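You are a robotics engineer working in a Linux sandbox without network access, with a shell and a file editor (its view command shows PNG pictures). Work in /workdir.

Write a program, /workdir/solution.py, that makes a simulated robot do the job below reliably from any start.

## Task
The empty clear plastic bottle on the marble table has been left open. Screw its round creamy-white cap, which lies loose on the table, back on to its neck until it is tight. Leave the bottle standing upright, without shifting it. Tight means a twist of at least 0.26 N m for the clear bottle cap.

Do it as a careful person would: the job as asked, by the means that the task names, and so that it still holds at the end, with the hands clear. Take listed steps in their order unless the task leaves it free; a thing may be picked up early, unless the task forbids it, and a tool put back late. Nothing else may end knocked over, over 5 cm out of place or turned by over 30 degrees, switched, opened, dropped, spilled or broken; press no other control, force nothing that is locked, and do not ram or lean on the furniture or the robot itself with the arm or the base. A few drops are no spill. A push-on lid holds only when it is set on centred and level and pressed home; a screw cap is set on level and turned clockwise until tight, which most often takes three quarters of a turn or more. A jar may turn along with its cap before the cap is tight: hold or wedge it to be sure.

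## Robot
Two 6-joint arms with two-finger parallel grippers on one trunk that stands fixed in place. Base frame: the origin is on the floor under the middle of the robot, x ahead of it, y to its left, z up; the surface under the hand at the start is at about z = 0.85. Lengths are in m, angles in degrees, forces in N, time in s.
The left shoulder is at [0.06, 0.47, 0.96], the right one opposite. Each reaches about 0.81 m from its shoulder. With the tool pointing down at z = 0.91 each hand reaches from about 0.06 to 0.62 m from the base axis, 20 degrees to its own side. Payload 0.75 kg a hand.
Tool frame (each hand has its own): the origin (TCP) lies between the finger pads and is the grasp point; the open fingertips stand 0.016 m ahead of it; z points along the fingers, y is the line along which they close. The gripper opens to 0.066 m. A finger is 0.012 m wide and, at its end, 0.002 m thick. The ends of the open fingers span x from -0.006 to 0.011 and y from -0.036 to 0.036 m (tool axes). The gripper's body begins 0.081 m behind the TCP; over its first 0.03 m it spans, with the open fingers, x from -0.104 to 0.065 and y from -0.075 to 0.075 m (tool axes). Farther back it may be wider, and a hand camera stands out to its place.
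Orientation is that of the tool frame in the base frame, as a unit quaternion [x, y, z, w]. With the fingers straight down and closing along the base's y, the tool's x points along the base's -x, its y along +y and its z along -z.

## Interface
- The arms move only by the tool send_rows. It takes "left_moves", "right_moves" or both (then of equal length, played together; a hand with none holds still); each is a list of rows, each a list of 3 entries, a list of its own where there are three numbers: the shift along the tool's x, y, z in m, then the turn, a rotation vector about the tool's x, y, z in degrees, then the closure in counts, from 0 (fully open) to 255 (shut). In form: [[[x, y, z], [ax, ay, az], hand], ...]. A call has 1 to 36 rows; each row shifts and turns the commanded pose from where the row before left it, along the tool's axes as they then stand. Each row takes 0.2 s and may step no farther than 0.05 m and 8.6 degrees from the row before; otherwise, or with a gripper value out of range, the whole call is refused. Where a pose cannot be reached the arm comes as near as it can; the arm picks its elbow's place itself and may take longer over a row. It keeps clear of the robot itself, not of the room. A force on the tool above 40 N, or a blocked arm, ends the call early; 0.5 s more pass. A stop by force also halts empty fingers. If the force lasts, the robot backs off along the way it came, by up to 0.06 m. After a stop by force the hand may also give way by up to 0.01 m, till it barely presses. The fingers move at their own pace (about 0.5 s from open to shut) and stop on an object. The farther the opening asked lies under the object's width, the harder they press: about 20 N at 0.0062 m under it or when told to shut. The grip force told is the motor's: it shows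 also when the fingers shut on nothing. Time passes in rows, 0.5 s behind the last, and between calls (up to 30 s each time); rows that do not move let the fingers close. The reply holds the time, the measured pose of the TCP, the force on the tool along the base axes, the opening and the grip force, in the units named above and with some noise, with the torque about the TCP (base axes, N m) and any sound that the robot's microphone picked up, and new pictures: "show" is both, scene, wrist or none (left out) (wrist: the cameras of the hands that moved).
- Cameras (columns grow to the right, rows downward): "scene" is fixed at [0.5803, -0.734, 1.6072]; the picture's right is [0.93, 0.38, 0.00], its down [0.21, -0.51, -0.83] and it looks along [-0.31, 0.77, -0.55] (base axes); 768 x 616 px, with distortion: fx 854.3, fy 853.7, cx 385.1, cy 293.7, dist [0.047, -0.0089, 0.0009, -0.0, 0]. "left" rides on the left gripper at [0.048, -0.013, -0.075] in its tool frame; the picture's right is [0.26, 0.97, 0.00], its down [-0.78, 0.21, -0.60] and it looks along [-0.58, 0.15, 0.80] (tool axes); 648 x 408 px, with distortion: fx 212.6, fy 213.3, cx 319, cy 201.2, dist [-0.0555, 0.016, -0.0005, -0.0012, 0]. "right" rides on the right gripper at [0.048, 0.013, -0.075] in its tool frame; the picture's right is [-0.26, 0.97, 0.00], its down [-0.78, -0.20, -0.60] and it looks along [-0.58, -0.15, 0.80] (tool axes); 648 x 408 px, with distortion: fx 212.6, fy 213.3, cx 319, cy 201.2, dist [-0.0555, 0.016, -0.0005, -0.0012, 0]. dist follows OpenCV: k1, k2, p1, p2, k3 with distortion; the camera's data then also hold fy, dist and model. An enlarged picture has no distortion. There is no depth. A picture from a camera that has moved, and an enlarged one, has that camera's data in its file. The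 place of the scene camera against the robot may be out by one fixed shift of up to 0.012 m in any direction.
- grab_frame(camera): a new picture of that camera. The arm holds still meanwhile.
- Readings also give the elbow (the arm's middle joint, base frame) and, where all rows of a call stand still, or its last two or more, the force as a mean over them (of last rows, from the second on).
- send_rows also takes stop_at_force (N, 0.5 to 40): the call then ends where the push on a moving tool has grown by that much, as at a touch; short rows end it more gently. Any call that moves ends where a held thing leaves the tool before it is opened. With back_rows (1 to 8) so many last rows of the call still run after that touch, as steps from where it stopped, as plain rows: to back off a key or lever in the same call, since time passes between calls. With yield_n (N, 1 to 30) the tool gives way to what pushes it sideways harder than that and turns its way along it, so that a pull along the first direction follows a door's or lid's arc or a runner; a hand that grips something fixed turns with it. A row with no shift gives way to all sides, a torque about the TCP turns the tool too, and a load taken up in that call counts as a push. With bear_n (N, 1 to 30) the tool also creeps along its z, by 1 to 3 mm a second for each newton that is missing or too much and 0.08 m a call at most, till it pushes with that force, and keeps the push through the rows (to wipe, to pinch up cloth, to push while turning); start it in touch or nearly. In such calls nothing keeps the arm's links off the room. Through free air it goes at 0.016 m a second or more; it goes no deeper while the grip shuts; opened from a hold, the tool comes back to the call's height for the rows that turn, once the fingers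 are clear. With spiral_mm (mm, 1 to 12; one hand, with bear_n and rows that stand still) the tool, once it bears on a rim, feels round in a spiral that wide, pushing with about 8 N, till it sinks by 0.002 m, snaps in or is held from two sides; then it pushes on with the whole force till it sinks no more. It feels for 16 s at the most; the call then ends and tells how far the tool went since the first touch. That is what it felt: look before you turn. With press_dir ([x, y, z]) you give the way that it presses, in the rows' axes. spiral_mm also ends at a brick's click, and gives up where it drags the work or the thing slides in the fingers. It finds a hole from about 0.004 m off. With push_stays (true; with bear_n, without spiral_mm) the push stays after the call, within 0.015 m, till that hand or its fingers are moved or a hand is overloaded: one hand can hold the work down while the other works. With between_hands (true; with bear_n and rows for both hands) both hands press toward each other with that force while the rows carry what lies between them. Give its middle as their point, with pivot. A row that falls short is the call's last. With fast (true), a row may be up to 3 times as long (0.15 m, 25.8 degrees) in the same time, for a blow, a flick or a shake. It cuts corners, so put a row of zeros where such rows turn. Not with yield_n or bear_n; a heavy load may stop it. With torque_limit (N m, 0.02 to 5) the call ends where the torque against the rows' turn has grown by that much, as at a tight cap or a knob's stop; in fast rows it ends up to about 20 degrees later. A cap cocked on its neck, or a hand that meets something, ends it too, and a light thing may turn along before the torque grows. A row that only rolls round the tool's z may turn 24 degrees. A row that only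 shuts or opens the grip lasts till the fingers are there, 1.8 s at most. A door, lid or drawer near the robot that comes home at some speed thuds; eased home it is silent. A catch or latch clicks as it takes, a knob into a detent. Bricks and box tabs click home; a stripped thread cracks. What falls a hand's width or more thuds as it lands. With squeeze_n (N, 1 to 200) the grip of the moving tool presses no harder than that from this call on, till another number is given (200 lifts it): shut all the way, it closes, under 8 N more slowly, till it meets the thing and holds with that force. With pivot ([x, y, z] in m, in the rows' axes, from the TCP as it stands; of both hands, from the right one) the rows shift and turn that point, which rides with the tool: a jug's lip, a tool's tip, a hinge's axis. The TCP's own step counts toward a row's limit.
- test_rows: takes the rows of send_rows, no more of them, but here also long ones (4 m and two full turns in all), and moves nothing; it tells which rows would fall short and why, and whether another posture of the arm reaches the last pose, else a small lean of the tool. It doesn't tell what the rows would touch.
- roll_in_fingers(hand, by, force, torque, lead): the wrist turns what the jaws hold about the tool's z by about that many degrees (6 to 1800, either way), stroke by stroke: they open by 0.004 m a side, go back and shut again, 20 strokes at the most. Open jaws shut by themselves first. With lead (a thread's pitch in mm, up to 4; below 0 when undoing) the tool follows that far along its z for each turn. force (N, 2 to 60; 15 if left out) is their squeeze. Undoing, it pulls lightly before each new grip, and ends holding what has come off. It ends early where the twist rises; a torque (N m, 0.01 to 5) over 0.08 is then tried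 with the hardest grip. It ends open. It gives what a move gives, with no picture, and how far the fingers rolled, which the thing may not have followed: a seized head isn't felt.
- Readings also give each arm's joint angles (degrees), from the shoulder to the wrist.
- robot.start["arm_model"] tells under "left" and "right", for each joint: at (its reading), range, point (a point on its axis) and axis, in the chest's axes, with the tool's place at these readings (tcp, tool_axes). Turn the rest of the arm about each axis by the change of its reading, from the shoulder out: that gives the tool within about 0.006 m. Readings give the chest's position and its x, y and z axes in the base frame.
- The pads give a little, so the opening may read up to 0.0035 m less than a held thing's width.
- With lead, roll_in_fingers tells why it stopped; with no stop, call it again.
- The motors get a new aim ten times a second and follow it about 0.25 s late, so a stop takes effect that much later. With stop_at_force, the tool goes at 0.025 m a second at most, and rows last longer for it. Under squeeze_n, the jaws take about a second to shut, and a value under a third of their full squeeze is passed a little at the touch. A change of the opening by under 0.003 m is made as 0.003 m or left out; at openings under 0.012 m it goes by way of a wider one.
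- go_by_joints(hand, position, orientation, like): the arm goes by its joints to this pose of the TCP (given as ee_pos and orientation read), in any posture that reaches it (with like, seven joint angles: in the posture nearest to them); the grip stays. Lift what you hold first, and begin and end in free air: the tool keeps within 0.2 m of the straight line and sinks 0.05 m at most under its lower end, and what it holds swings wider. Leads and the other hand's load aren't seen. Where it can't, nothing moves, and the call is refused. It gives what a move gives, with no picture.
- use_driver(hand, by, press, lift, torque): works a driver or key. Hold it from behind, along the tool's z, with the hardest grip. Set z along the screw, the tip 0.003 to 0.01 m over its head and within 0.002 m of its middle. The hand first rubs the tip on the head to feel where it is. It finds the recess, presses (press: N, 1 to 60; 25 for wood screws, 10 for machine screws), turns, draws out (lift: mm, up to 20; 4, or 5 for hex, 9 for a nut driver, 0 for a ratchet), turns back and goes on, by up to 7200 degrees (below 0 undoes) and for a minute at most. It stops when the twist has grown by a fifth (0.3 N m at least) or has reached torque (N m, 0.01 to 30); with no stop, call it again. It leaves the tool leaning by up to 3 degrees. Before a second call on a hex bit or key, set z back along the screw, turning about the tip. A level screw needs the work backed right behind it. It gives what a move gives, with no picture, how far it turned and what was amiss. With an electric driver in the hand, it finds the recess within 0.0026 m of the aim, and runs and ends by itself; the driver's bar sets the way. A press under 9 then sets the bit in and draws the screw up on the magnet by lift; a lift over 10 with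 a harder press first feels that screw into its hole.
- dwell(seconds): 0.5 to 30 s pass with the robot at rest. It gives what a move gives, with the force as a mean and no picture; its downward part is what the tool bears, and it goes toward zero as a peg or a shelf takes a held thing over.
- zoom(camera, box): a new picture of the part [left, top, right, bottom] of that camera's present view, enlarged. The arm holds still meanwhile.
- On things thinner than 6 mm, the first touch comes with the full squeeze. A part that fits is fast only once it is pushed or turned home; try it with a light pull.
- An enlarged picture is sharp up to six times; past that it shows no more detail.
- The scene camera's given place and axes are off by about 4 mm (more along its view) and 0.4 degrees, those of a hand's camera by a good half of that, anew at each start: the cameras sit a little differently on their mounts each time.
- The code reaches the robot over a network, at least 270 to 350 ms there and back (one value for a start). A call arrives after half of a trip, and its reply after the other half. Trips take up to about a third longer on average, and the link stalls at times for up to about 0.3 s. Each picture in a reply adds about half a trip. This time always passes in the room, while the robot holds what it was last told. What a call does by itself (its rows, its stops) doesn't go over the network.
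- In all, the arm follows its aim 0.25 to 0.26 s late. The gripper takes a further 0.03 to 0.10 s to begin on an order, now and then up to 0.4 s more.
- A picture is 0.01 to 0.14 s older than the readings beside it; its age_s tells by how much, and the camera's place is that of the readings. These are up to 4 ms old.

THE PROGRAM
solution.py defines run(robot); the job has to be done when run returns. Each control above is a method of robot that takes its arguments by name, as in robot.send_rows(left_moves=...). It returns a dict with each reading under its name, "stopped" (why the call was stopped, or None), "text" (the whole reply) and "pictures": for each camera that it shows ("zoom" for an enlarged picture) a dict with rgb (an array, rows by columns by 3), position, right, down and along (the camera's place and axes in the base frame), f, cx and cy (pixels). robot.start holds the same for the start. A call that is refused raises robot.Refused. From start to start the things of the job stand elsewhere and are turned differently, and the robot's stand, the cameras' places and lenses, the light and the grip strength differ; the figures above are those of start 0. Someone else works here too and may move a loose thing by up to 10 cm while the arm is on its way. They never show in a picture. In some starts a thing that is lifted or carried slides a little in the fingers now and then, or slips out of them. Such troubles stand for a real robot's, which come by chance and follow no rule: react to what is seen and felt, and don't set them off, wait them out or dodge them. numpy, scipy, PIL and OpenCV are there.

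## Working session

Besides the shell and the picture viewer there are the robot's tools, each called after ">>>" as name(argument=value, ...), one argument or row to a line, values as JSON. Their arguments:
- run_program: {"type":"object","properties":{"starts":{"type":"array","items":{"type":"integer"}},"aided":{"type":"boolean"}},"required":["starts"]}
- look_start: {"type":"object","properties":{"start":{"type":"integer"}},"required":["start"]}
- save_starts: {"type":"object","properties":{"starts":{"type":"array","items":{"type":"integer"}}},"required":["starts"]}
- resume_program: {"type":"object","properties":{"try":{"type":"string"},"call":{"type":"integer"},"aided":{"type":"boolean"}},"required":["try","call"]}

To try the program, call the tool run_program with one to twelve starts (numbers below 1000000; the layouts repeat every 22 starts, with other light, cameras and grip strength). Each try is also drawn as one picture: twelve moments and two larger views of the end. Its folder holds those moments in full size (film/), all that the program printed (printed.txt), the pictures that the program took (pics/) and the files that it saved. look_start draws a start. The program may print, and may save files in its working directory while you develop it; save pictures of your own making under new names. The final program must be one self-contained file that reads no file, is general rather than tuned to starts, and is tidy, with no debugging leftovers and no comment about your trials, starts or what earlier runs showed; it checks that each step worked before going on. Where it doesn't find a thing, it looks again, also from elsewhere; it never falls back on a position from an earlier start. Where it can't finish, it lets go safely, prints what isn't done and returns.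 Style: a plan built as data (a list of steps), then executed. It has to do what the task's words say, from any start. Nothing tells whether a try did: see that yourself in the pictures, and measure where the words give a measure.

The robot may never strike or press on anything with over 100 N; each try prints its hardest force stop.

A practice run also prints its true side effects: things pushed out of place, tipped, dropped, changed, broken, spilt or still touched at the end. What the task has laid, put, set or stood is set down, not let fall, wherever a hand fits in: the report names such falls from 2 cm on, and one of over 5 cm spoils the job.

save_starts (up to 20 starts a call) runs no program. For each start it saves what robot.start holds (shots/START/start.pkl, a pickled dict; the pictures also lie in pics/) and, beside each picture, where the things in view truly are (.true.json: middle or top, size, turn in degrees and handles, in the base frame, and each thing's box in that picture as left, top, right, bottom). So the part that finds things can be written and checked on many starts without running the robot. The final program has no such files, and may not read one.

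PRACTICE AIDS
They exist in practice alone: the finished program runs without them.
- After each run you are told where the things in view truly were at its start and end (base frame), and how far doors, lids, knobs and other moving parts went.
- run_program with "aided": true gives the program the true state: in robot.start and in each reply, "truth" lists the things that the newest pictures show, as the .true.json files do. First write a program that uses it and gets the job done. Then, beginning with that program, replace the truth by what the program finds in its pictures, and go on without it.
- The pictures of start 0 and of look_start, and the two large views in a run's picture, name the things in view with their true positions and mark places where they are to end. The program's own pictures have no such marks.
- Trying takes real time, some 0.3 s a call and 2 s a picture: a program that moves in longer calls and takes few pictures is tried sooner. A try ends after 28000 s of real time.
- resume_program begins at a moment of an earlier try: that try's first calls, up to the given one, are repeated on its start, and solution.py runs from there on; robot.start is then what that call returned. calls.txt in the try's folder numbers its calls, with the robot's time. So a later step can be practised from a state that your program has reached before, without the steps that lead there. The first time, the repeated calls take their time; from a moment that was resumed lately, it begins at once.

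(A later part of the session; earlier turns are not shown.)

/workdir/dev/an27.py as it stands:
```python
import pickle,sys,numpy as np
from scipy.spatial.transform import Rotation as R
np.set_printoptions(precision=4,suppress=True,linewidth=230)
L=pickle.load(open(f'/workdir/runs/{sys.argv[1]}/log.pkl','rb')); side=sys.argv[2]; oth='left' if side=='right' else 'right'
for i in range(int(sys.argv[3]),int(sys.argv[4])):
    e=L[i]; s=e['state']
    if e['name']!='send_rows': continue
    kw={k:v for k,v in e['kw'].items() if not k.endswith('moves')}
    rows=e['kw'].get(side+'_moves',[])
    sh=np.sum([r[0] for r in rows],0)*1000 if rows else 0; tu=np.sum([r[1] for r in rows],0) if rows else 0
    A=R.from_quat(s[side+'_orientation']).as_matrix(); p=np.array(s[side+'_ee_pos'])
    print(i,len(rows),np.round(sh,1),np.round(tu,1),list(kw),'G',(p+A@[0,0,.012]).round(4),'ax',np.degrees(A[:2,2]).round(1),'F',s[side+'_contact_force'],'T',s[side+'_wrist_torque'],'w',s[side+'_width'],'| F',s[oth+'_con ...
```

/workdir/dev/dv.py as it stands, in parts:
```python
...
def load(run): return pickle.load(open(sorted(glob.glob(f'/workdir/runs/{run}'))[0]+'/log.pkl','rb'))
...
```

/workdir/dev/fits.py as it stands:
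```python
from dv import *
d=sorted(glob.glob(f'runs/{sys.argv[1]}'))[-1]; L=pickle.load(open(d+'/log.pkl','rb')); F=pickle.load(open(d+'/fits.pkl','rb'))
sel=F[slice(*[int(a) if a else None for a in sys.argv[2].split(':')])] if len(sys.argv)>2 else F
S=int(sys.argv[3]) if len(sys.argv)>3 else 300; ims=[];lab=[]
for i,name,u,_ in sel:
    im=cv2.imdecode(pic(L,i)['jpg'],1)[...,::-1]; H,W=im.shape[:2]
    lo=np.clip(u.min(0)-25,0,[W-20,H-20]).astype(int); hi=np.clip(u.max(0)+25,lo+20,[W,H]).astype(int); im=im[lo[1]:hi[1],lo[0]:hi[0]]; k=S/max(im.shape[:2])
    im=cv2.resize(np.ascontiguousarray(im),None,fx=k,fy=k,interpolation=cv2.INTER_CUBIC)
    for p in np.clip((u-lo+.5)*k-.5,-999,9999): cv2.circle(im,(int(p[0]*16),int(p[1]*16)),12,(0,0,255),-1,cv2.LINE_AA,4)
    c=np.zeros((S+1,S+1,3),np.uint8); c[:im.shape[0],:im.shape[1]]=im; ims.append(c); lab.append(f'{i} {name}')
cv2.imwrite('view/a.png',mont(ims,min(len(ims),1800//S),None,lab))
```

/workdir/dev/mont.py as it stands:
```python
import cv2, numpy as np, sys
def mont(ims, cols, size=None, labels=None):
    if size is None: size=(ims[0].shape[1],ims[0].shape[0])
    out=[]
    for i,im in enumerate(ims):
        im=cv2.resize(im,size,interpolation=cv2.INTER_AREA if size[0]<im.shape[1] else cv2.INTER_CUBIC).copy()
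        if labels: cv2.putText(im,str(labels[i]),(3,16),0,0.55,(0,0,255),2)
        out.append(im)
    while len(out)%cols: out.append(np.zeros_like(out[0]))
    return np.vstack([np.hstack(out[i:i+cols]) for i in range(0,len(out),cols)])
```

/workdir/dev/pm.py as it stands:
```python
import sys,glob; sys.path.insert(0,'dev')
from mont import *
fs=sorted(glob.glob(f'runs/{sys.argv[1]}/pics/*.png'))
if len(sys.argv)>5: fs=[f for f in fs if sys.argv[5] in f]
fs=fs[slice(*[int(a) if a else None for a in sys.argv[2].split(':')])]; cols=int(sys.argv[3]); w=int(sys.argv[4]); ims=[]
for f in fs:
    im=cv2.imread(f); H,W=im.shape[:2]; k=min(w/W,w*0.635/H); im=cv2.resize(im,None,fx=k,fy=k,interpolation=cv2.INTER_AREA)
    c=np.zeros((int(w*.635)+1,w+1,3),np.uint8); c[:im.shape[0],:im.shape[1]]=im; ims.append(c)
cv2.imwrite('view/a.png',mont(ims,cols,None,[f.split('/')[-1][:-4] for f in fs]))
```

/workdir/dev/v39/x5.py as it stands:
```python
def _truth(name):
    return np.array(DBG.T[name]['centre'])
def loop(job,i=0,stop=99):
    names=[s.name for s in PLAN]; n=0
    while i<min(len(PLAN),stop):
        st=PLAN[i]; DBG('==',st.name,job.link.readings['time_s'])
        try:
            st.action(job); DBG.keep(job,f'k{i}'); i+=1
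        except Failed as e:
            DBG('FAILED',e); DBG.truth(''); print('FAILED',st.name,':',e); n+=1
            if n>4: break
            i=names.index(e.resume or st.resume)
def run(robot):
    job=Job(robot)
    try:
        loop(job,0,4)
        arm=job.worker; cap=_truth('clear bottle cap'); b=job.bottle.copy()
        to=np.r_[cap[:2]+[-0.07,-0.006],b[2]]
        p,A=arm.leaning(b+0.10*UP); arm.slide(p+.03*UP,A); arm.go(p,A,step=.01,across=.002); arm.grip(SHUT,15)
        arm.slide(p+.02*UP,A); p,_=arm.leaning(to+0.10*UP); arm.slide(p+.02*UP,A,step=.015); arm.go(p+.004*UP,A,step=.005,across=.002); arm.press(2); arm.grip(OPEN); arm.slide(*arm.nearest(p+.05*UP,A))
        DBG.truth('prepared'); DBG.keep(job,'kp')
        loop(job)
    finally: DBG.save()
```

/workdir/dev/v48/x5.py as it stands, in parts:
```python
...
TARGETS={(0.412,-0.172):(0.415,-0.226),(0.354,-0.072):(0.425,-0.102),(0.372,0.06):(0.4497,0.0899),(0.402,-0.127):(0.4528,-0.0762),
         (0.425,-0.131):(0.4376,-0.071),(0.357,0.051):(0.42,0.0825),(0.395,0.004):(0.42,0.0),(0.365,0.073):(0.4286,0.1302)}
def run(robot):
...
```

View /workdir/view/a.png

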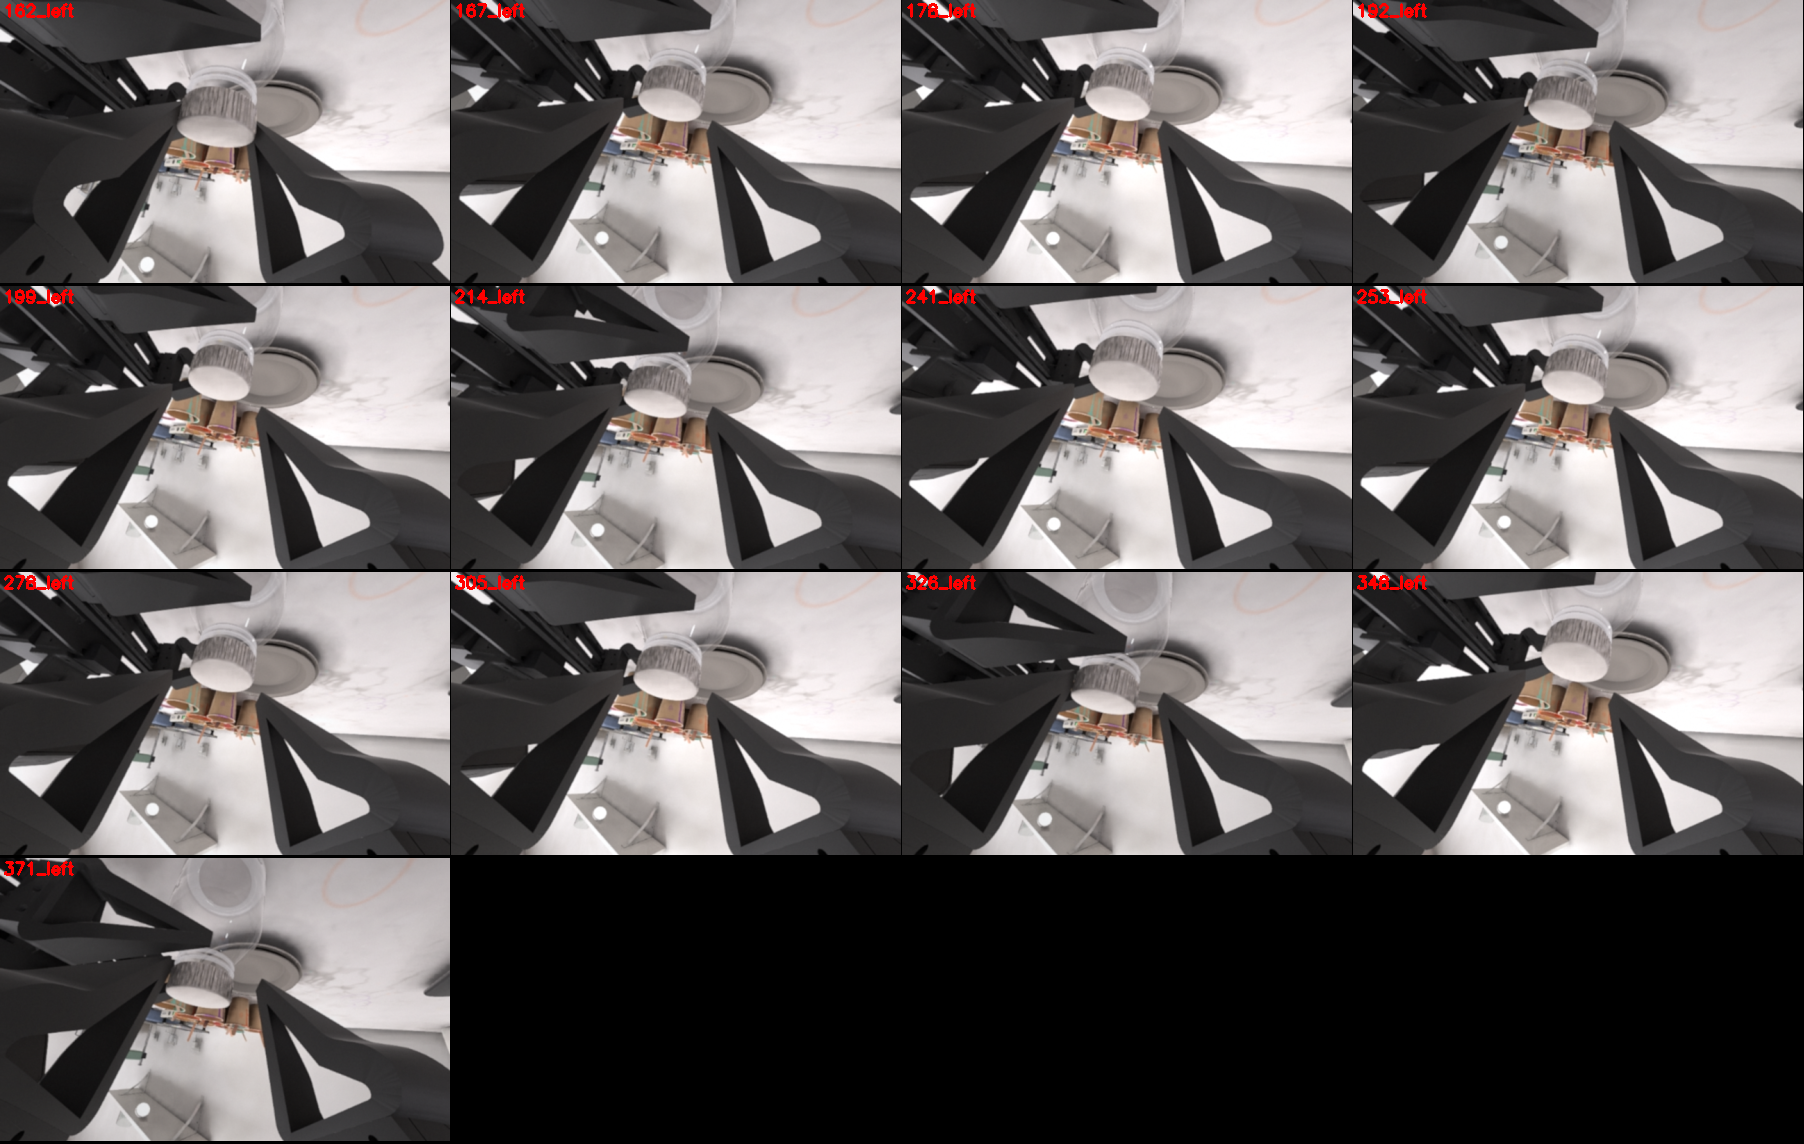

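```bash
cd /workdir && cat > dev/an33.py <<'E'
import pickle,glob,sys,numpy as np
from scipy.spatial.transform import Rotation as R
np.set_printoptions(precision=1,suppress=True,linewidth=230)
for d in sorted(sum([glob.glob(f'runs/{a}*') for a in sys.argv[1:]],[])):
    try: L=pickle.load(open(d+'/log.pkl','rb'))
    except: continue
    for i,e in enumerate(L):
        if e['kw'].get('squeeze_n')==5:
            side='left' if 'left_moves' in e['kw'] else 'right'
            S=[L[k]['state'] for k in range(i-1,i+4)]
            A=R.from_quat(S[0][side+'_orientation']).as_matrix(); p0=np.array(S[0][side+'_ee_pos'])
            h=A[:,2]*[1,1,0]; h/=np.linalg.norm(h); B=np.array([h,np.cross([0,0,1],h),[0,0,1]])
            b=[np.array(L[k]['truth']['clear bottle']['centre']) for k in (i-1,i+3)] if L[i]['truth'] else [np.zeros(3)]*2
            print(d[5:],side[0],i,'r%.2f'%np.linalg.norm((p0-[.06,.47*(1 if side=='left' else -1),0])[:2]),'w',np.array([s[side+'_width'] for s in S[1:]])*1000,'gf',[s[side+'_grip_force'] for s in S[1:4]],'dz',np.array([s[side+'_ee_pos'][2]-p0[2] for s in S[1:]])*1000,'dx %.1f'%(1000*h@(S[4][side+'_ee_pos']-p0)),'F',B@S[0][side+'_contact_force'],B@S[3][side+'_contact_force'],'b',(B@(b[1]-b[0])*1000)[:2])
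E
python dev/an33.py 056 057 059
```

```text
056_start16 r 152 r0.55 w [56.3 56.2 55.8 55.8] gf [6.6, 5.7, 19.1] dz [0.6 0.4 0.2 0.2] dx 2.1 F [-10.6  -0.3   7.2] [-9.6 -1.  15.6] b [1.5 1.4]
056_start21 l 152 r0.78 w [53.  52.6 51.5 51.5] gf [5.0, 3.8, 17.6] dz [0.1 0.4 0.3 0.3] dx 2.5 F [7.9 0.5 1.6] [-4.7 -0.4  8.4] b [1.7 1.4]
056_start6 r 195 r0.68 w [53.6 53.1 52.2 52.2] gf [4.3, 3.4, 20.0] dz [0.8 0.9 0.9 0.9] dx 4.1 F [-10.5  -0.2   3.1] [-6.  0. 10.] b [3.6 0.1]
056_start6 r 244 r0.68 w [57.  52.  51.7 51.5] gf [0.1, 4.7, 20.6] dz [0.6 0.7 0.7 0.7] dx 1.1 F [16.4  1.1 -9.4] [-3.3  0.4  2.9] b [ 0.6 -0.8]
056_start6 r 319 r0.68 w [53.8 53.6 53.4 53.4] gf [5.2, 4.6, 20.2] dz [-0.8 -0.9 -1.1 -1.1] dx 1.9 F [ 7.9 -0.3  0.6] [-8.3  0.4  8.6] b [1.6 1.1]
057_start111 l 90 r0.53 w [54.1 52.3 52.2 52.2] gf [0.1, 3.8, 18.4] dz [0.5 0.3 0.1 0.1] dx 2.9 F [-2.3  1.1  2.1] [-9.3  2.6 15.6] b [ 2.7 -6.6]
057_start116 r 107 r0.67 w [52.9 52.6 52.2 52.2] gf [5.8, 4.6, 19.3] dz [0.7 0.9 0.8 0.8] dx 2.2 F [-10.   -0.8   5.6] [-5.6 -1.   9.4] b [2.1 2.4]
057_start117 l 114 r0.66 w [51.7 51.2 51.  51. ] gf [5.7, 4.2, 18.8] dz [0.9 0.6 0.5 0.5] dx 2.9 F [-4.5  1.1  0.2] [-7.9  0.7  9.8] b [ 2.6 -1.4]
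057_start118 l 125 r0.59 w [51.2 50.6 50.2 50.2] gf [0.7, 5.8, 18.9] dz [1.6 1.7 1.7 1.7] dx 2.2 F [-4.8 -0.9 -1.1] [-12.4   0.6  12.3] b [1.7 1.4]
057_start119 l 88 r0.57 w [59.2 59.  58.8 58.8] gf [6.8, 6.6, 19.7] dz [-0.4 -0.6 -0.7 -0.7] dx 0.8 F [ 5.6 -0.9 -2. ] [-10.4  -1.3  14.3] b [0.5 4.1]
057_start120 r 139 r0.56 w [54.2 54.2 53.9 53.9] gf [8.2, 6.5, 18.6] dz [ 0.1 -0.4 -0.5 -0.5] dx 2.7 F [ 5.4 -0.4 -0.4] [-12.3  -1.2  14.1] b [ 3.2 -2.6]
059_start121 l 105 r0.58 w [53.9 53.8 53.3 53.3] gf [7.1, 6.1, 18.9] dz [0.9 0.5 0.3 0.3] dx 2.1 F [-1.7  0.1  0.2] [-8.4  0.9 11.7] b [ 1.7 -1.1]
059_start122 r 88 r0.53 w [49.6 37.4 37.1 65.9] gf [0.0, 5.7, 19.2] dz [ 0.8 -1.1 -1.2 -8.2] dx 0.5 F [-9.   3.   8.8] [-11.2   3.4  16. ] b [ 1.5 -1.7]
059_start122 r 96 r0.53 w [57.6 45.4 45.1 65.9] gf [0.2, 4.5, 19.7] dz [ 0.8 -4.4 -4.6 -9.9] dx 0.2 F [ 2.9 -2.4 -1.5] [-9.2  3.3 13.1] b [ 1.2 -0.7]
059_start122 r 103 r0.53 w [54.7 44.2 43.8 43.8] gf [0.1, 5.6, 19.8] dz [-1.5 -1.9 -2.2 -2.3] dx 2.7 F [ 1.4 -2.1  4.3] [-8.6  2.4 16.2] b [ 3.2 -0.2]
059_start122 r 216 r0.53 w [49.  39.4 39.  65.9] gf [0.0, 5.2, 20.3] dz [ 0.4  0.2  0.1 -1.4] dx 2.0 F [ 0.   0.2 -4.8] [-10.6   4.7  11.2] b [ 1.7 -2.7]
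059_start122 r 229 r0.53 w [57.6 47.4 47.  47. ] gf [0.1, 3.1, 19.7] dz [ 0.  -0.4 -0.7 -0.7] dx 1.8 F [-3.3  2.6  6.5] [-11.8   4.3  16.5] b [ 1.4 -1.7]
059_start128 l 113 r0.65 w [53.4 53.  53.  53. ] gf [3.8, 3.9, 17.8] dz [ 0.1  0.1 -0.1 -0.1] dx 2.4 F [-3.5  2.3  4. ] [-11.3   0.9  12.6] b [2.  1.1]
059_start130 r 91 r0.59 w [55.9 55.5 55.3 55.3] gf [6.3, 5.2, 18.8] dz [-0.9 -0.8 -0.9 -0.9] dx 1.3 F [-2.   0.4  1.4] [-10.8   2.3  13.7] b [ 1.7 -5.8]
```

```bash
cd /workdir && dev/lg 059_start122 | sed -n '/== hold the bottle/,/FAILED/p' | cut -c1-260 | head -30;  python dev/an27.py 059_start122 right 76 92 | cut -c1-170; python - <<'E'
import pickle,numpy as np
L=pickle.load(open('/workdir/runs/059_start122/log.pkl','rb'))
print(L[0]['reply']['arm_model']['right']['range']); print(L[87]['state']['right_joint angles'],L[87]['state']['right_ee_pos'],L[87]['state']['left_ee_pos'])
k=pickle.load(open('/workdir/runs/059_start122/k7.pkl','rb')); print({a:k['job'][a] for a in('bottle','hold','offset')})
E
```

```text
[75] == hold the bottle 103.9
[75] travel right 0 [0.1 0.088 0.1 ]
[77] # send_rows None ['right hand out of reach, approached as far as the arm can: row 8 (row 8: joint 6 at its end (1 is at the shoulder); short by 0.01 m and 1.0 degrees)']
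[78] settle right [ 3.8 -7.8 -5. ] [ 0.1 0.4 -0.5]
[79] settle right [-1.7 -1.4 -1.6] [ 0.2 -0.4 -0.2]
[80] settle right [-1.1 0.5 -1.3] [ 0.2 -0.2 0. ]
[82] fit cap left 0.71 [ 0.2965 -0.003 1.0007] [1.5 2.3] [2.7 4.3 5.7]
[82] carried [ 0.0028 -0.0003 0.0054] [-7.8275 1.6389]
[84] fit bottle view 0.65 [0.2904 0.0118 0.8548] [0.1 0.1] [3.5 4.9 4.8]
[85] settle right [ 3.3 -4. 0.4] [-0.3 0.4 0.4]
[86] settle right [ 0.3 -1.5 0.8] [-0.1 -0.5 -0. ]
[87] settle right [-0.4 -0.2 -2.1] [ 0. -0.2 0.2]
[87] T before grip tle[0.287, 0.007, 0.906] y-57.0 t0 cap[0.294, -0.007, 1.005] y-109.0 t2
[88] T light grip 0.0496 tle[0.287, 0.007, 0.906] y-57.0 t0 cap[0.294, -0.007, 1.005] y-109.0 t2
[90] T pressed 0.0371 [0.2663 0.0178 0.9341] [ -6. -10.1 16. ] tle[0.289, 0.008, 0.906] y-57.0 t0 cap[0.294, -0.007, 1.005] y-109.0 t2
[91] T holder open [0.2658 0.0168 0.9271] 0.0659 tle[0.289, 0.008, 0.906] y-57.0 t0 cap[0.294, -0.007, 1.006] y-109.0 t2
[92] settle right [2.5 0.3 2.9] [-0. 0.3 -0.3]
[93] settle right [ 7.2 1. -1.4] [-0.1 1.1 0.1]
[94] settle right [-1.6 0.9 -0.2] [-0.1 -0.2 -0.1]
[95] settle right [-1.3 0. -0.2] [ 0.2 -0.1 0.1]
[95] T before grip tle[0.289, 0.008, 0.906] y-57.0 t0 cap[0.294, -0.007, 1.006] y-109.0 t3
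[96] T light grip 0.0576 tle[0.289, 0.008, 0.906] y-57.0 t0 cap[0.294, -0.007, 1.007] y-109.0 t3
[98] T pressed 0.0451 [0.2658 0.0161 0.9278] [-5.4 -8.1 13.1] tle[0.29, 0.009, 0.906] y-57.0 t0 cap[0.294, -0.007, 1.006] y-109.0 t3
[99] T holder open [0.2651 0.0146 0.9225] 0.0659 tle[0.29, 0.009, 0.906] y-56.0 t0 cap[0.294, -0.007, 1.006] y-109.0 t3
[100] settle right [5.5 0.1 2.4] [-0.1 0.5 0. ]
[101] settle right [ 7. 0.3 -2. ] [-0.1 1.1 0.3]
[102] settle right [-0.4 0.3 0.4] [-0. -0. 0.1]
[102] T before grip tle[0.29, 0.009, 0.906] y-56.0 t0 cap[0.294, -0.006, 1.006] y-109.0 t3
[103] T light grip 0.0547 tle[0.29, 0.009, 0.906] y-56.0 t0 cap[0.294, -0.006, 1.006] y-109.0 t3
[105] T pressed 0.0438 [0.2664 0.0162 0.9292] [-4.4 -7.8 16.2] tle[0.291, 0.012, 0.906] y-56.0 t1 cap[0.293, -0.007, 1.007] y-109.0 t3
76 30 [-25.3  49.   82.2] [  2.6 -70.9 -78.2] [] G [ 0.1773 -0.1582  1.057 ] ax [13.6 55.6] F [-1.5, -0.2, 7.4] T [-0.1, -0.02, 0.01] w 0.0659 | F [6.6, -14.3, 2.3] 0.07
77 10 [101.1 -11.5 137.6] [0.1 1.2 0.5] [] G [ 0.2199 -0.0515  0.9699] ax [13.5 55.7] F [-3.1, -8.1, 7.2] T [-0.45, 0.14, -0.04] w 0.0659 | F [6.2, -11.9, 2.3] 0.03
78 7 [ 17.2 -14.2  57.7] [ 0.3 -2.  -0.9] [] G [0.2487 0.0015 0.9548] ax [13.7 55.6] F [-3.2, -9.6, 5.6] T [0.04, -0.05, 0.13] w 0.0659 | F [5.1, -12.0, 1.6] 0.04
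79 2 [ 8.4 -7.3 -8.7] [ 0.1  1.1 -0.3] [] G [ 0.2531 -0.0042  0.9492] ax [13.6 55.7] F [0.0, 3.3, 7.4] T [-0.42, 0.15, -0.17] w 0.0659 | F [4.2, -11.0, 1.9] 0.04
80 2 [-10.8  -1.6   1.3] [ 0.1 -1.6 -0.5] [] G [ 0.2547 -0.0052  0.9498] ax [13.6 55.7] F [-0.4, 3.9, -1.1] T [-0.44, 0.18, -0.14] w 0.0659 | F [5.6, -10.6, 1.6] 0.06
85 5 [ 3.7  0.4 35.6] [0.3 0.6 0.5] [] G [0.2637 0.0273 0.9543] ax [14.1 55.5] F [-3.7, -11.3, 4.8] T [0.37, -0.16, 0.14] w 0.0659 | F [4.7, -8.9, 1.0] 0.04
86 2 [-1.7 -4.2 -2.2] [-0.2  0.5  0.2] [] G [0.2658 0.0259 0.9512] ax [13.9 55.6] F [-2.8, -0.9, -1.7] T [0.41, -0.1, -0.02] w 0.0659 | F [5.3, -8.3, 1.1] 0.03
87 5 [18.8 -1.5  2.8] [-0.2 -0.5 -0.1] [] G [0.2681 0.028  0.9355] ax [13.7 55.6] F [-5.1, -8.0, 8.8] T [-0.44, 0.18, -0.15] w 0.0659 | F [3.8, -9.1, 0.0] 0.06
88 1 [-4.5  0.3 -1.6] [ 0.  -0.2  0. ] ['squeeze_n'] G [0.2679 0.0277 0.9364] ax [13.5 55.7] F [0.0, 3.2, -0.5] T [-0.23, 0.12, -0.16] w 0.0496 | F [4.1, -8.5, 1.2] 0.05
89 3 [0 0 0] [0. 4. 0.] ['pivot'] G [0.2688 0.029  0.9344] ax [13.5 55.7] F [-4.0, -10.2, 14.7] T [0.48, 0.02, 0.02] w 0.0374 | F [4.8, -9.1, 0.8] -0.01
90 1 [0. 0. 0.] [0. 0. 0.] ['squeeze_n'] G [0.2692 0.0295 0.9342] ax [13.7 55.6] F [-6.0, -10.1, 16.0] T [0.49, -0.03, 0.18] w 0.0371 | F [3.8, -7.7, 0.7] 0.03
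91 3 [0 0 0] [ 0. -4.  0.] ['pivot'] G [0.2686 0.0285 0.9271] ax [13.6 55.7] F [3.1, 7.7, -6.5] T [-0.43, 0.04, -0.02] w 0.0659 | F [3.7, -6.1, 0.8] 0.03
[[-175.0, 175.0], [-104.0, 70.0], [0.0, 0.0], [2.0, 178.0], [-175.0, 175.0], [-105.0, 126.0], [-175.0, 175.0]]
[61.7, 27.7, 0.0, 124.5, 164.0, 64.1, -175.2] [0.2652, 0.0164, 0.9353] [0.298, -0.0043, 1.0158]
{'bottle': array([0.29539809, 0.01784311, 0.85503411]), 'hold': array([0.27022789, 0.0209256 , 0.84760634]), 'offset': array([ 0.02433063, -0.00344398,  0.00834166])}
```

```bash
cd /workdir && python - <<'E'
import pickle
F=pickle.load(open('/workdir/runs/059_start122/fits.pkl','rb')); print([(k,f[0],f[1]) for k,f in enumerate(F)][:24])
E
python dev/fits.py 059_start122 6:14 440
```

```text
[(0, 5, 'bottle 0.77'), (1, 9, 'cap 0.84'), (2, 14, 'bottle 0.79'), (3, 17, 'bottle 0.73'), (4, 20, 'bottle 0.70'), (5, 23, 'bottle 0.75'), (6, 29, 'bottle 0.74'), (7, 34, 'bottle 0.67'), (8, 31, 'fingers 0.58'), (9, 36, 'fingers 0.58'), (10, 41, 'bottle 0.73'), (11, 46, 'bottle 0.78'), (12, 43, 'fingers 0.59'), (13, 48, 'fingers 0.59'), (14, 55, 'cap 0.89'), (15, 59, 'cap 0.80'), (16, 62, 'cap 0.71'), (17, 68, 'cap 0.74'), (18, 73, 'cap 0.74'), (19, 75, 'bottle 0.64'), (20, 82, 'cap 0.71'), (21, 84, 'bottle 0.65'), (22, 125, 'bottle 0.74'), (23, 129, 'cap 0.82')]
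```

View /workdir/view/a.png

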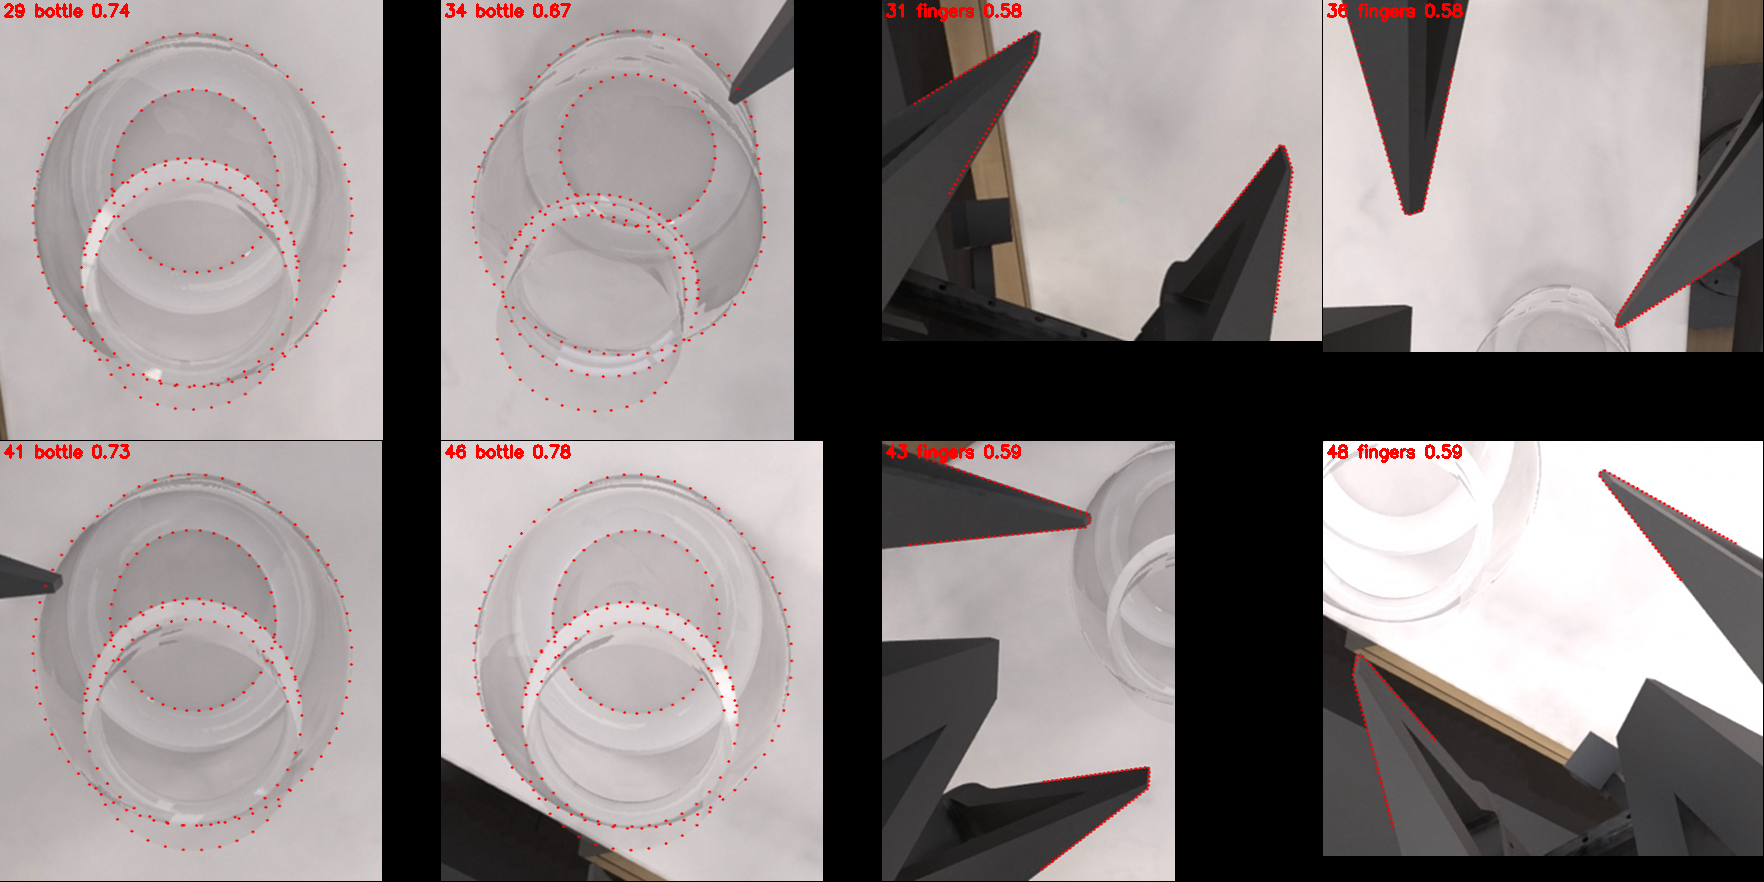

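```bash
cd /workdir && python - <<'E'
import pickle,numpy as np,glob
L=pickle.load(open('/workdir/runs/059_start122/log.pkl','rb'))
for i in (23,24,25,26,37,38,48,49,50,51,76,77,78,87,143,144,145,156,157,167,195,196,215): print(i,L[i]['name'],L[i]['state']['right_joint angles'],L[i]['state']['right_ee_pos'])
print('holder postures at the last finger view / first grip')
for d in sorted(glob.glob('/workdir/runs/0[345]*')):
    try: L=pickle.load(open(d+'/log.pkl','rb')); F=pickle.load(open(d+'/fits.pkl','rb'))
    except: continue
    g=[i for i,e in enumerate(L) if e['kw'].get('squeeze_n')==5]
    if not g: continue
    side='left' if 'left_moves' in L[g[0]]['kw'] else 'right'
    f=[f[0] for f in F if f[1].startswith('fingers') and f[0]<g[0]]
    if not f: continue
    a,b=(np.array(L[i]['state'][side+'_joint angles']) for i in (f[-1],g[0]))
    if abs(a[4])>40 or np.abs(a-b).max()>12: print(d[14:],a.round(),b.round())
E
```

```text
23 zoom [45.7, -18.8, 0.0, 97.4, 0.3, 100.6, -0.3] [0.2386, -0.2854, 1.123]
24 go_by_joints [64.1, -26.9, 0.0, 157.3, 0.0, -36.8, -0.3] [0.211, -0.1597, 1.0476]
25 send_rows [64.4, 13.7, 0.0, 140.9, 0.1, -61.7, 0.0] [0.2578, -0.0581, 0.9557]
26 grab_frame [64.4, 13.7, 0.0, 140.9, 0.1, -61.7, 0.0] [0.2578, -0.0581, 0.9557]
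37 send_rows [62.0, 21.0, 0.0, 133.1, -14.4, -65.5, 3.4] [0.2496, -0.0175, 0.9511]
38 send_rows [61.1, 21.0, 0.0, 133.1, -14.6, -65.6, 3.4] [0.2559, -0.0201, 0.9517]
48 zoom [61.0, 21.1, 0.0, 132.9, -14.6, -65.7, 3.4] [0.2573, -0.0197, 0.9524]
49 send_rows [58.7, 17.8, 0.0, 141.3, -18.2, -70.8, 4.0] [0.2412, -0.0578, 0.9503]
50 send_rows [48.1, -23.8, 0.0, 160.3, -35.2, -54.4, 21.0] [0.2014, -0.1723, 1.0479]
51 go_by_joints [46.8, -20.3, 0.0, 100.0, -0.8, 96.8, -8.5] [0.2393, -0.2829, 1.1165]
76 send_rows [57.5, -30.0, 0.0, 161.7, 153.6, 46.7, -163.2] [0.1745, -0.1699, 1.0566]
77 send_rows [62.7, 10.3, 0.0, 144.6, 165.0, 64.9, -175.3] [0.2171, -0.0632, 0.9701]
78 send_rows [62.6, 21.4, 0.0, 131.9, 165.1, 65.5, -175.2] [0.2458, -0.0101, 0.9545]
87 send_rows [61.7, 27.7, 0.0, 124.5, 164.0, 64.1, -175.2] [0.2652, 0.0164, 0.9353]
143 zoom [43.0, -18.8, 0.0, 97.6, 0.1, 95.7, -12.2] [0.2593, -0.2832, 1.1227]
144 go_by_joints [64.2, -25.1, 0.0, 156.0, 0.9, -37.0, -1.1] [0.2151, -0.1531, 1.047]
145 send_rows [64.3, 14.7, 0.0, 139.3, 0.2, -61.1, 0.0] [0.2618, -0.0515, 0.9555]
156 send_rows [62.0, 21.9, 0.0, 131.4, -13.9, -64.8, 3.3] [0.2547, -0.0111, 0.9513]
157 send_rows [61.0, 21.9, 0.0, 131.4, -14.6, -64.5, 3.5] [0.261, -0.0139, 0.95]
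167 zoom [61.0, 21.9, 0.0, 131.3, -14.2, -64.6, 3.5] [0.2622, -0.0136, 0.9511]
195 send_rows [58.4, -28.0, 0.0, 160.8, 156.2, 44.7, -167.0] [0.181, -0.1647, 1.0469]
196 send_rows [61.2, 2.5, 0.0, 149.3, 163.4, 60.0, -175.2] [0.2134, -0.0892, 0.9832]
215 send_rows [61.4, 28.0, 0.0, 123.0, 163.8, 61.3, -175.5] [0.2718, 0.021, 0.9324]
holder postures at the last finger view / first grip
047_start21 [ 64.  53.   0.  64.  -3. -28.   1.] [ 64.  64.   0.  46.  -5. -22.   4.]
048_start21 [ 64.  53.   0.  64.  -3. -27.   0.] [ 64.  65.   0.  45.  -6. -22.   5.]
055_start21 [ 64.  53.   0.  64.  -3. -27.   0.] [ 64.  64.   0.  45.  -6. -22.   4.]
055_start6 [ 54.  44.   0.  86.  -2. -41.   6.] [ 54.  52.   0.  73.  -2. -36.   4.]
056_start21 [ 64.  53.   0.  64.  -2. -26.  -0.] [ 64.  65.   0.  45.  -6. -24.   5.]
059_start122 [ 61.  21.   0. 133. -15. -66.   3.] [  62.   28.    0.  124.  164.   65. -175.]
```

```bash
cd /workdir && sed -i 's/(0.395,0.004):(0.42,0.0)/(0.395,0.004):(0.419,-0.056)/' src/x5.py && dev/mk x5
```

```text
1642 solution.py
```

>>> run_program(
  starts=[130],
  aided=true,
)

```text
start 130: the program ran to its end; ended at 366 s after 258 calls; force stops 0; side effects: none; picture: runs/060_start130/film.png
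truly, at the start (base frame, m): clear bottle middle [0.395, 0.004, 0.906], turned 99.0 degrees; clear bottle cap middle [0.47, 0.11, 0.858], turned -90.0 degrees; scale tare button middle [0.544, 0.165, 0.869], slid to -0.0 (shut 0.0, open 0.002); clean paper cup middle [0.55, 0.4, 0.892], turned -80.0 degrees; scale middle [0.63, 0.22, 0.859], turned -90.0 degrees; clean paper cup middle [0.54, 0.495, 0.892], turned -125.0 degrees; steel plate middle [0.583, -0.103, 0.864], turned -90.0 degrees; steel plate middle [0.583, -0.102, 0.86], turned -90.0 degrees; short stirring stick middle [0.55, -0.269, 0.896], turned -3.0 degrees; mint-stained paper cup middle [0.544, -0.266, 0.892], turned -90.0 degrees; clean stirring stick middle [0.675, 0.42, 0.855], turned -88.0 degrees; clean stirring stick middle [0.693, 0.417, 0.855], turned -90.0 degrees
truly, at the end (base frame, m): clear bottle middle [0.432, -0.054, 0.906], turned 100.0 degrees; clear bottle cap middle [0.432, -0.054, 0.96], turned -153.0 degrees; short stirring stick middle [0.55, -0.269, 0.896], turned -3.0 degrees; mint-stained paper cup middle [0.544, -0.266, 0.892], turned -90.0 degrees; clean paper cup middle [0.55, 0.4, 0.892], turned -80.0 degrees; scale tare button middle [0.544, 0.165, 0.869], slid to -0.0 (shut 0.0, open 0.002); clean paper cup middle [0.54, 0.495, 0.892], turned -125.0 degrees
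truly, parts that move: scale tare button slides from 0 (shut) to 2 (open) mm: -0 at the start, -0 to -0 on the way, -0 at the end
Could not screw the cap tight: the fingers did not get the cap on the neck.
Could not screw the cap tight: the fingers did not get the cap on the neck.
Could not screw the cap tight: the fingers did not get the cap on the neck.
Could not screw the cap tight: the fingers did not get the cap on the neck.
Could not screw the cap tight: the fingers did not get the cap on the neck.
Not done: screw the cap tight, let go, check the result, withdraw the hands.
```

```bash
cd /workdir && python dev/sm.py 060; dev/lg 060_start130 | sed -n '/== hold the bottle/,$p' | grep -v -E "carried|settle right" | cut -c1-190 | sed -n '4,9p;26,75p'
```

```text
060_start130 ^0.19 ^0.19 F0.54 F0.65 g30,30 ^0.18 ov0.998 w56 P55 (2.0,4) (1.2,4) (0.6,3) v (0.2,-9) (0.1,-8) rel t0 p-31 lean40 !!LEFT[188] Fthe !! the fingers did not get the cap on the neck| lean40 !!LEFT[197] Fthe !! the fingers did not get the cap on the neck| lean40 Fthe !! the fingers did not get the cap on the neck| lean40 open sh11 w56 P55 Fthe !! the fingers did not get the cap on the neck| lean40 Fthe !! the fingers did not get the cap on the neck| open sh9
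[130] fit cap left 0.74 [ 0.4168 -0.0424 0.996 ] [-0.5 -0.8] [-0.2 4.5 7. ]
[132] fit bottle view 0.41 [ 0.4209 -0.0501 0.8554] [ 0.1 -0.1] [-1. 3.8 5.4]
[138] T before grip tle[0.423, -0.054, 0.906] y100.0 t0 cap[0.417, -0.047, 0.998] y-101.0 t1
[139] T light grip 0.0555 tle[0.425, -0.056, 0.906] y100.0 t0 cap[0.417, -0.047, 0.998] y-101.0 t1
[141] T pressed 0.0549 [ 0.4247 -0.0464 0.9201] [-8.5 -7.3 16.4] tle[0.426, -0.056, 0.906] y100.0 t0 cap[0.417, -0.047, 0.998] y-101.0 t1
[141] KEEP k8
[161] settle left [-3.1 0.4 -3.6] [ 0. -0.2 0.1]
[162] settle left [2.9 0.1 2.7] [-0. 0.3 0. ]
[163] settle left [1.7 0. 2. ] [0.1 0.1 0.1]
[164] settle left [-0.9 0.2 -1.3] [-0. -0. -0.]
[165] settle left [-1. 0.1 -1.5] [-0. -0. -0.]
[166] settle left [ 2.1 -0.1 0.4] [0.1 0.5 0. ]
[167] settle left [ 0. -0.3 0.2] [ 0.1 -0.1 0. ]
[169] fit cap left 0.69 [ 0.4264 -0.0493 0.9716] [-1. -0.8] [0.2 4.6 6.6]
[171] fit bottle neck 0.47 [ 0.4266 -0.0499 0.8562] [-0.1 -0.1] [-0.5 5. 6.2]
[171] T miss [-0.2 0.6 3.4] piv -31 tle[0.427, -0.055, 0.906] y100.0 t0 cap[0.426, -0.054, 0.972] y-101.0 t1
[172] down
[174] fit cap left 0.72 [ 0.4264 -0.0499 0.9588] [-0.3 -0.3] [0.4 5.1 6.8]
[176] fit bottle neck 0.4 [ 0.4258 -0.048 0.8554] [ 0.3 -1. ] [-0.9 5. 5.4]
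[176] T miss [ 0.1 -0.2 -8.6] piv -31 tle[0.427, -0.054, 0.906] y100.0 t0 cap[0.426, -0.054, 0.96] y-101.0 t0
[179] fit cap left 0.72 [ 0.4267 -0.0499 0.9588] [-0.4 -0.3] [0.6 5. 6.8]
[181] fit bottle neck 0.4 [ 0.4258 -0.0481 0.8553] [ 0.4 -1. ] [-0.8 6. 5.3]
[181] T miss [ 0.1 -0.1 -8.5] piv -31 tle[0.427, -0.055, 0.906] y100.0 t0 cap[0.426, -0.055, 0.96] y-101.0 t0
[181] T released tle[0.427, -0.055, 0.906] y100.0 t0 cap[0.426, -0.055, 0.96] y-101.0 t0
[181] KEEP k9
[181] == screw the cap tight 251.5
[183] stroke 40 -55.13192166146152 -105.13192166146152
[186] fit cap left 0.73 [ 0.4275 -0.0483 0.9588] [-2. -1.5] [0.3 5.4 6.7]
[187] settle left [-0.6 -0.2 0.3] [-0.1 0.3 -0. ]
[187] T before regrip tle[0.427, -0.055, 0.906] y100.0 t0 cap[0.427, -0.054, 0.96] y-101.0 t0
[188] # send_rows stopped in row 1 (left hand): the held thing left the tool; the commanded pose is now the measured one []
[188] FAILED the fingers did not get the cap on the neck
[188] T tle[0.428, -0.056, 0.906] y99.0 t0 cap[0.428, -0.056, 0.96] y-99.0 t0
[188] == screw the cap tight 262.5
[190] stroke 40 -55.13192166146152 -105.13192166146152
[193] fit cap left 0.77 [ 0.4295 -0.0493 0.9585] [-2. -1.5] [1.2 6.5 6.5]
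[194] settle left [3.5 1.6 4.4] [-0.3 0.2 -0.2]
[195] settle left [-0.1 0.1 0.3] [-0.2 -0.1 0.1]
[195] T before regrip tle[0.428, -0.056, 0.906] y99.0 t0 cap[0.428, -0.056, 0.96] y-99.0 t0
[197] # send_rows stopped in row 4 (left hand): the held thing left the tool; the commanded pose is now the measured one []
[197] T turned 12 torque 0.05 twist 0.00 holder 0.0 w0.0528 tle[0.431, -0.058, 0.907] y99.0 t1 cap[0.432, -0.059, 0.961] y-109.0 t1
[198] T turned 36 torque -0.02 twist -0.03 holder 0.03 w0.0521 tle[0.432, -0.059, 0.907] y98.0 t2 cap[0.433, -0.06, 0.961] y-109.0 t2
[199] T turned 50 torque -0.05 twist -0.05 holder 0.03 w0.0515 tle[0.433, -0.059, 0.907] y98.0 t1 cap[0.434, -0.06, 0.961] y-110.0 t1
[204] fit cap left 0.71 [ 0.433 -0.0519 0.958 ] [-1.4 -1.1] [-1.2 5.9 6. ]
[205] settle left [1. 0.4 2.3] [-0.1 -0.1 -0.1]
[206] settle left [1.5 0.6 1.6] [-0.1 0.3 -0.1]
[207] settle left [ 1.3 -0.1 1.4] [0.1 0.4 0.3]
[208] settle left [3. 0.1 2.4] [-0. 0.4 -0.1]
[209] settle left [-1.1 0.2 0. ] [ 0.1 -0. -0.1]
[210] settle left [-0.4 -0. -0. ] [ 0. 0.2 -0.1]
[210] T before regrip tle[0.434, -0.058, 0.906] y99.0 t0 cap[0.434, -0.058, 0.96] y-143.0 t0
[211] FAILED the fingers did not get the cap on the neck
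[211] T tle[0.436, -0.06, 0.906] y98.0 t0 cap[0.436, -0.06, 0.96] y-142.0 t0
[211] == screw the cap tight 296.1
[213] stroke 40 -55.13192166146152 -105.13192166146152
[216] fit cap left 0.73 [ 0.4348 -0.0536 0.9589] [-1.6 -0.7] [0.6 5.3 6.9]
```

```bash
cd /workdir && grep -H "passed its limit" runs/0[3-6]*/log.txt | cut -c1-140; python dev/pm.py 058_start121 0:40 8 225; grep -c . runs/058_start121/calls.txt; ls runs/058_start121/pics | grep png | head -60 | tr '\n' ' ' | sed 's/.png//g'
```

```text
runs/031_start0/log.txt:[166]   # send_rows stopped in row 3 (left hand): the force on the tool passed its limit at 40 N (the readings are f
runs/035_start2/log.txt:[43]   # send_rows stopped in row 2 (left hand): the force on the tool passed its limit at 44 N (the readings are fr
runs/035_start2/log.txt:[174]   # send_rows stopped in row 2 (right hand): the force on the tool passed its limit at 41 N (the readings are 
runs/035_start2/log.txt:[208]   # send_rows stopped in row 2 (right hand): the force on the tool passed its limit at 40 N (the readings are 
runs/035_start2/log.txt:[245]   # send_rows stopped in row 2 (right hand): the force on the tool passed its limit at 42 N (the readings are 
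runs/035_start2/log.txt:[280]   # send_rows stopped in row 2 (right hand): the force on the tool passed its limit at 44 N (the readings are 
runs/046_start18/log.txt:[160]   # send_rows stopped in row 3 (right hand): the force on the tool passed its limit at 40 N (the readings are
runs/046_start18/log.txt:[165]   # send_rows stopped in row 3 (right hand): the force on the tool passed its limit at 40 N (the readings are
runs/046_start18/log.txt:[176]   # send_rows stopped in row 3 (right hand): the force on the tool passed its limit at 40 N (the readings are
runs/048_start3/log.txt:[293]   # send_rows stopped in row 6 (right hand): the force on the tool passed its limit at 40 N (the readings are 
runs/048_start3/log.txt:[299]   # send_rows stopped in row 3 (right hand): the force on the tool passed its limit at 40 N (the readings are 
runs/052_start20/log.txt:[198]   # send_rows stopped in row 2 (right hand): the force on the tool passed its limit at 40 N (the readings are
runs/056_start6/log.txt:[224]   # send_rows stopped in row 3 (right hand): the force on the tool passed its limit at 40 N (the readings are 
263
000_left 000_right 000_scene 003_scene 004_zoom 005_zoom 006_scene 007_scene 008_zoom 009_zoom 010_scene 012_right 013_zoom 014_zoom 017_right 018_zoom 023_scene 024_zoom 025_zoom 026_scene 027_scene 028_zoom 029_zoom 030_scene 033_left 034_zoom 035_zoom 037_left 038_zoom 041_left 042_zoom 043_zoom 047_left 048_zoom 050_left 051_zoom 063_scene 064_zoom 065_zoom 066_scene 067_scene 068_zoom 069_zoom 070_scene 073_left 074_zoom 075_zoom 077_left 078_zoom 081_left 082_zoom 083_zoom 088_left 089_zoom 102_scene 103_zoom 104_zoom 105_scene 106_scene 107_zoom 
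```

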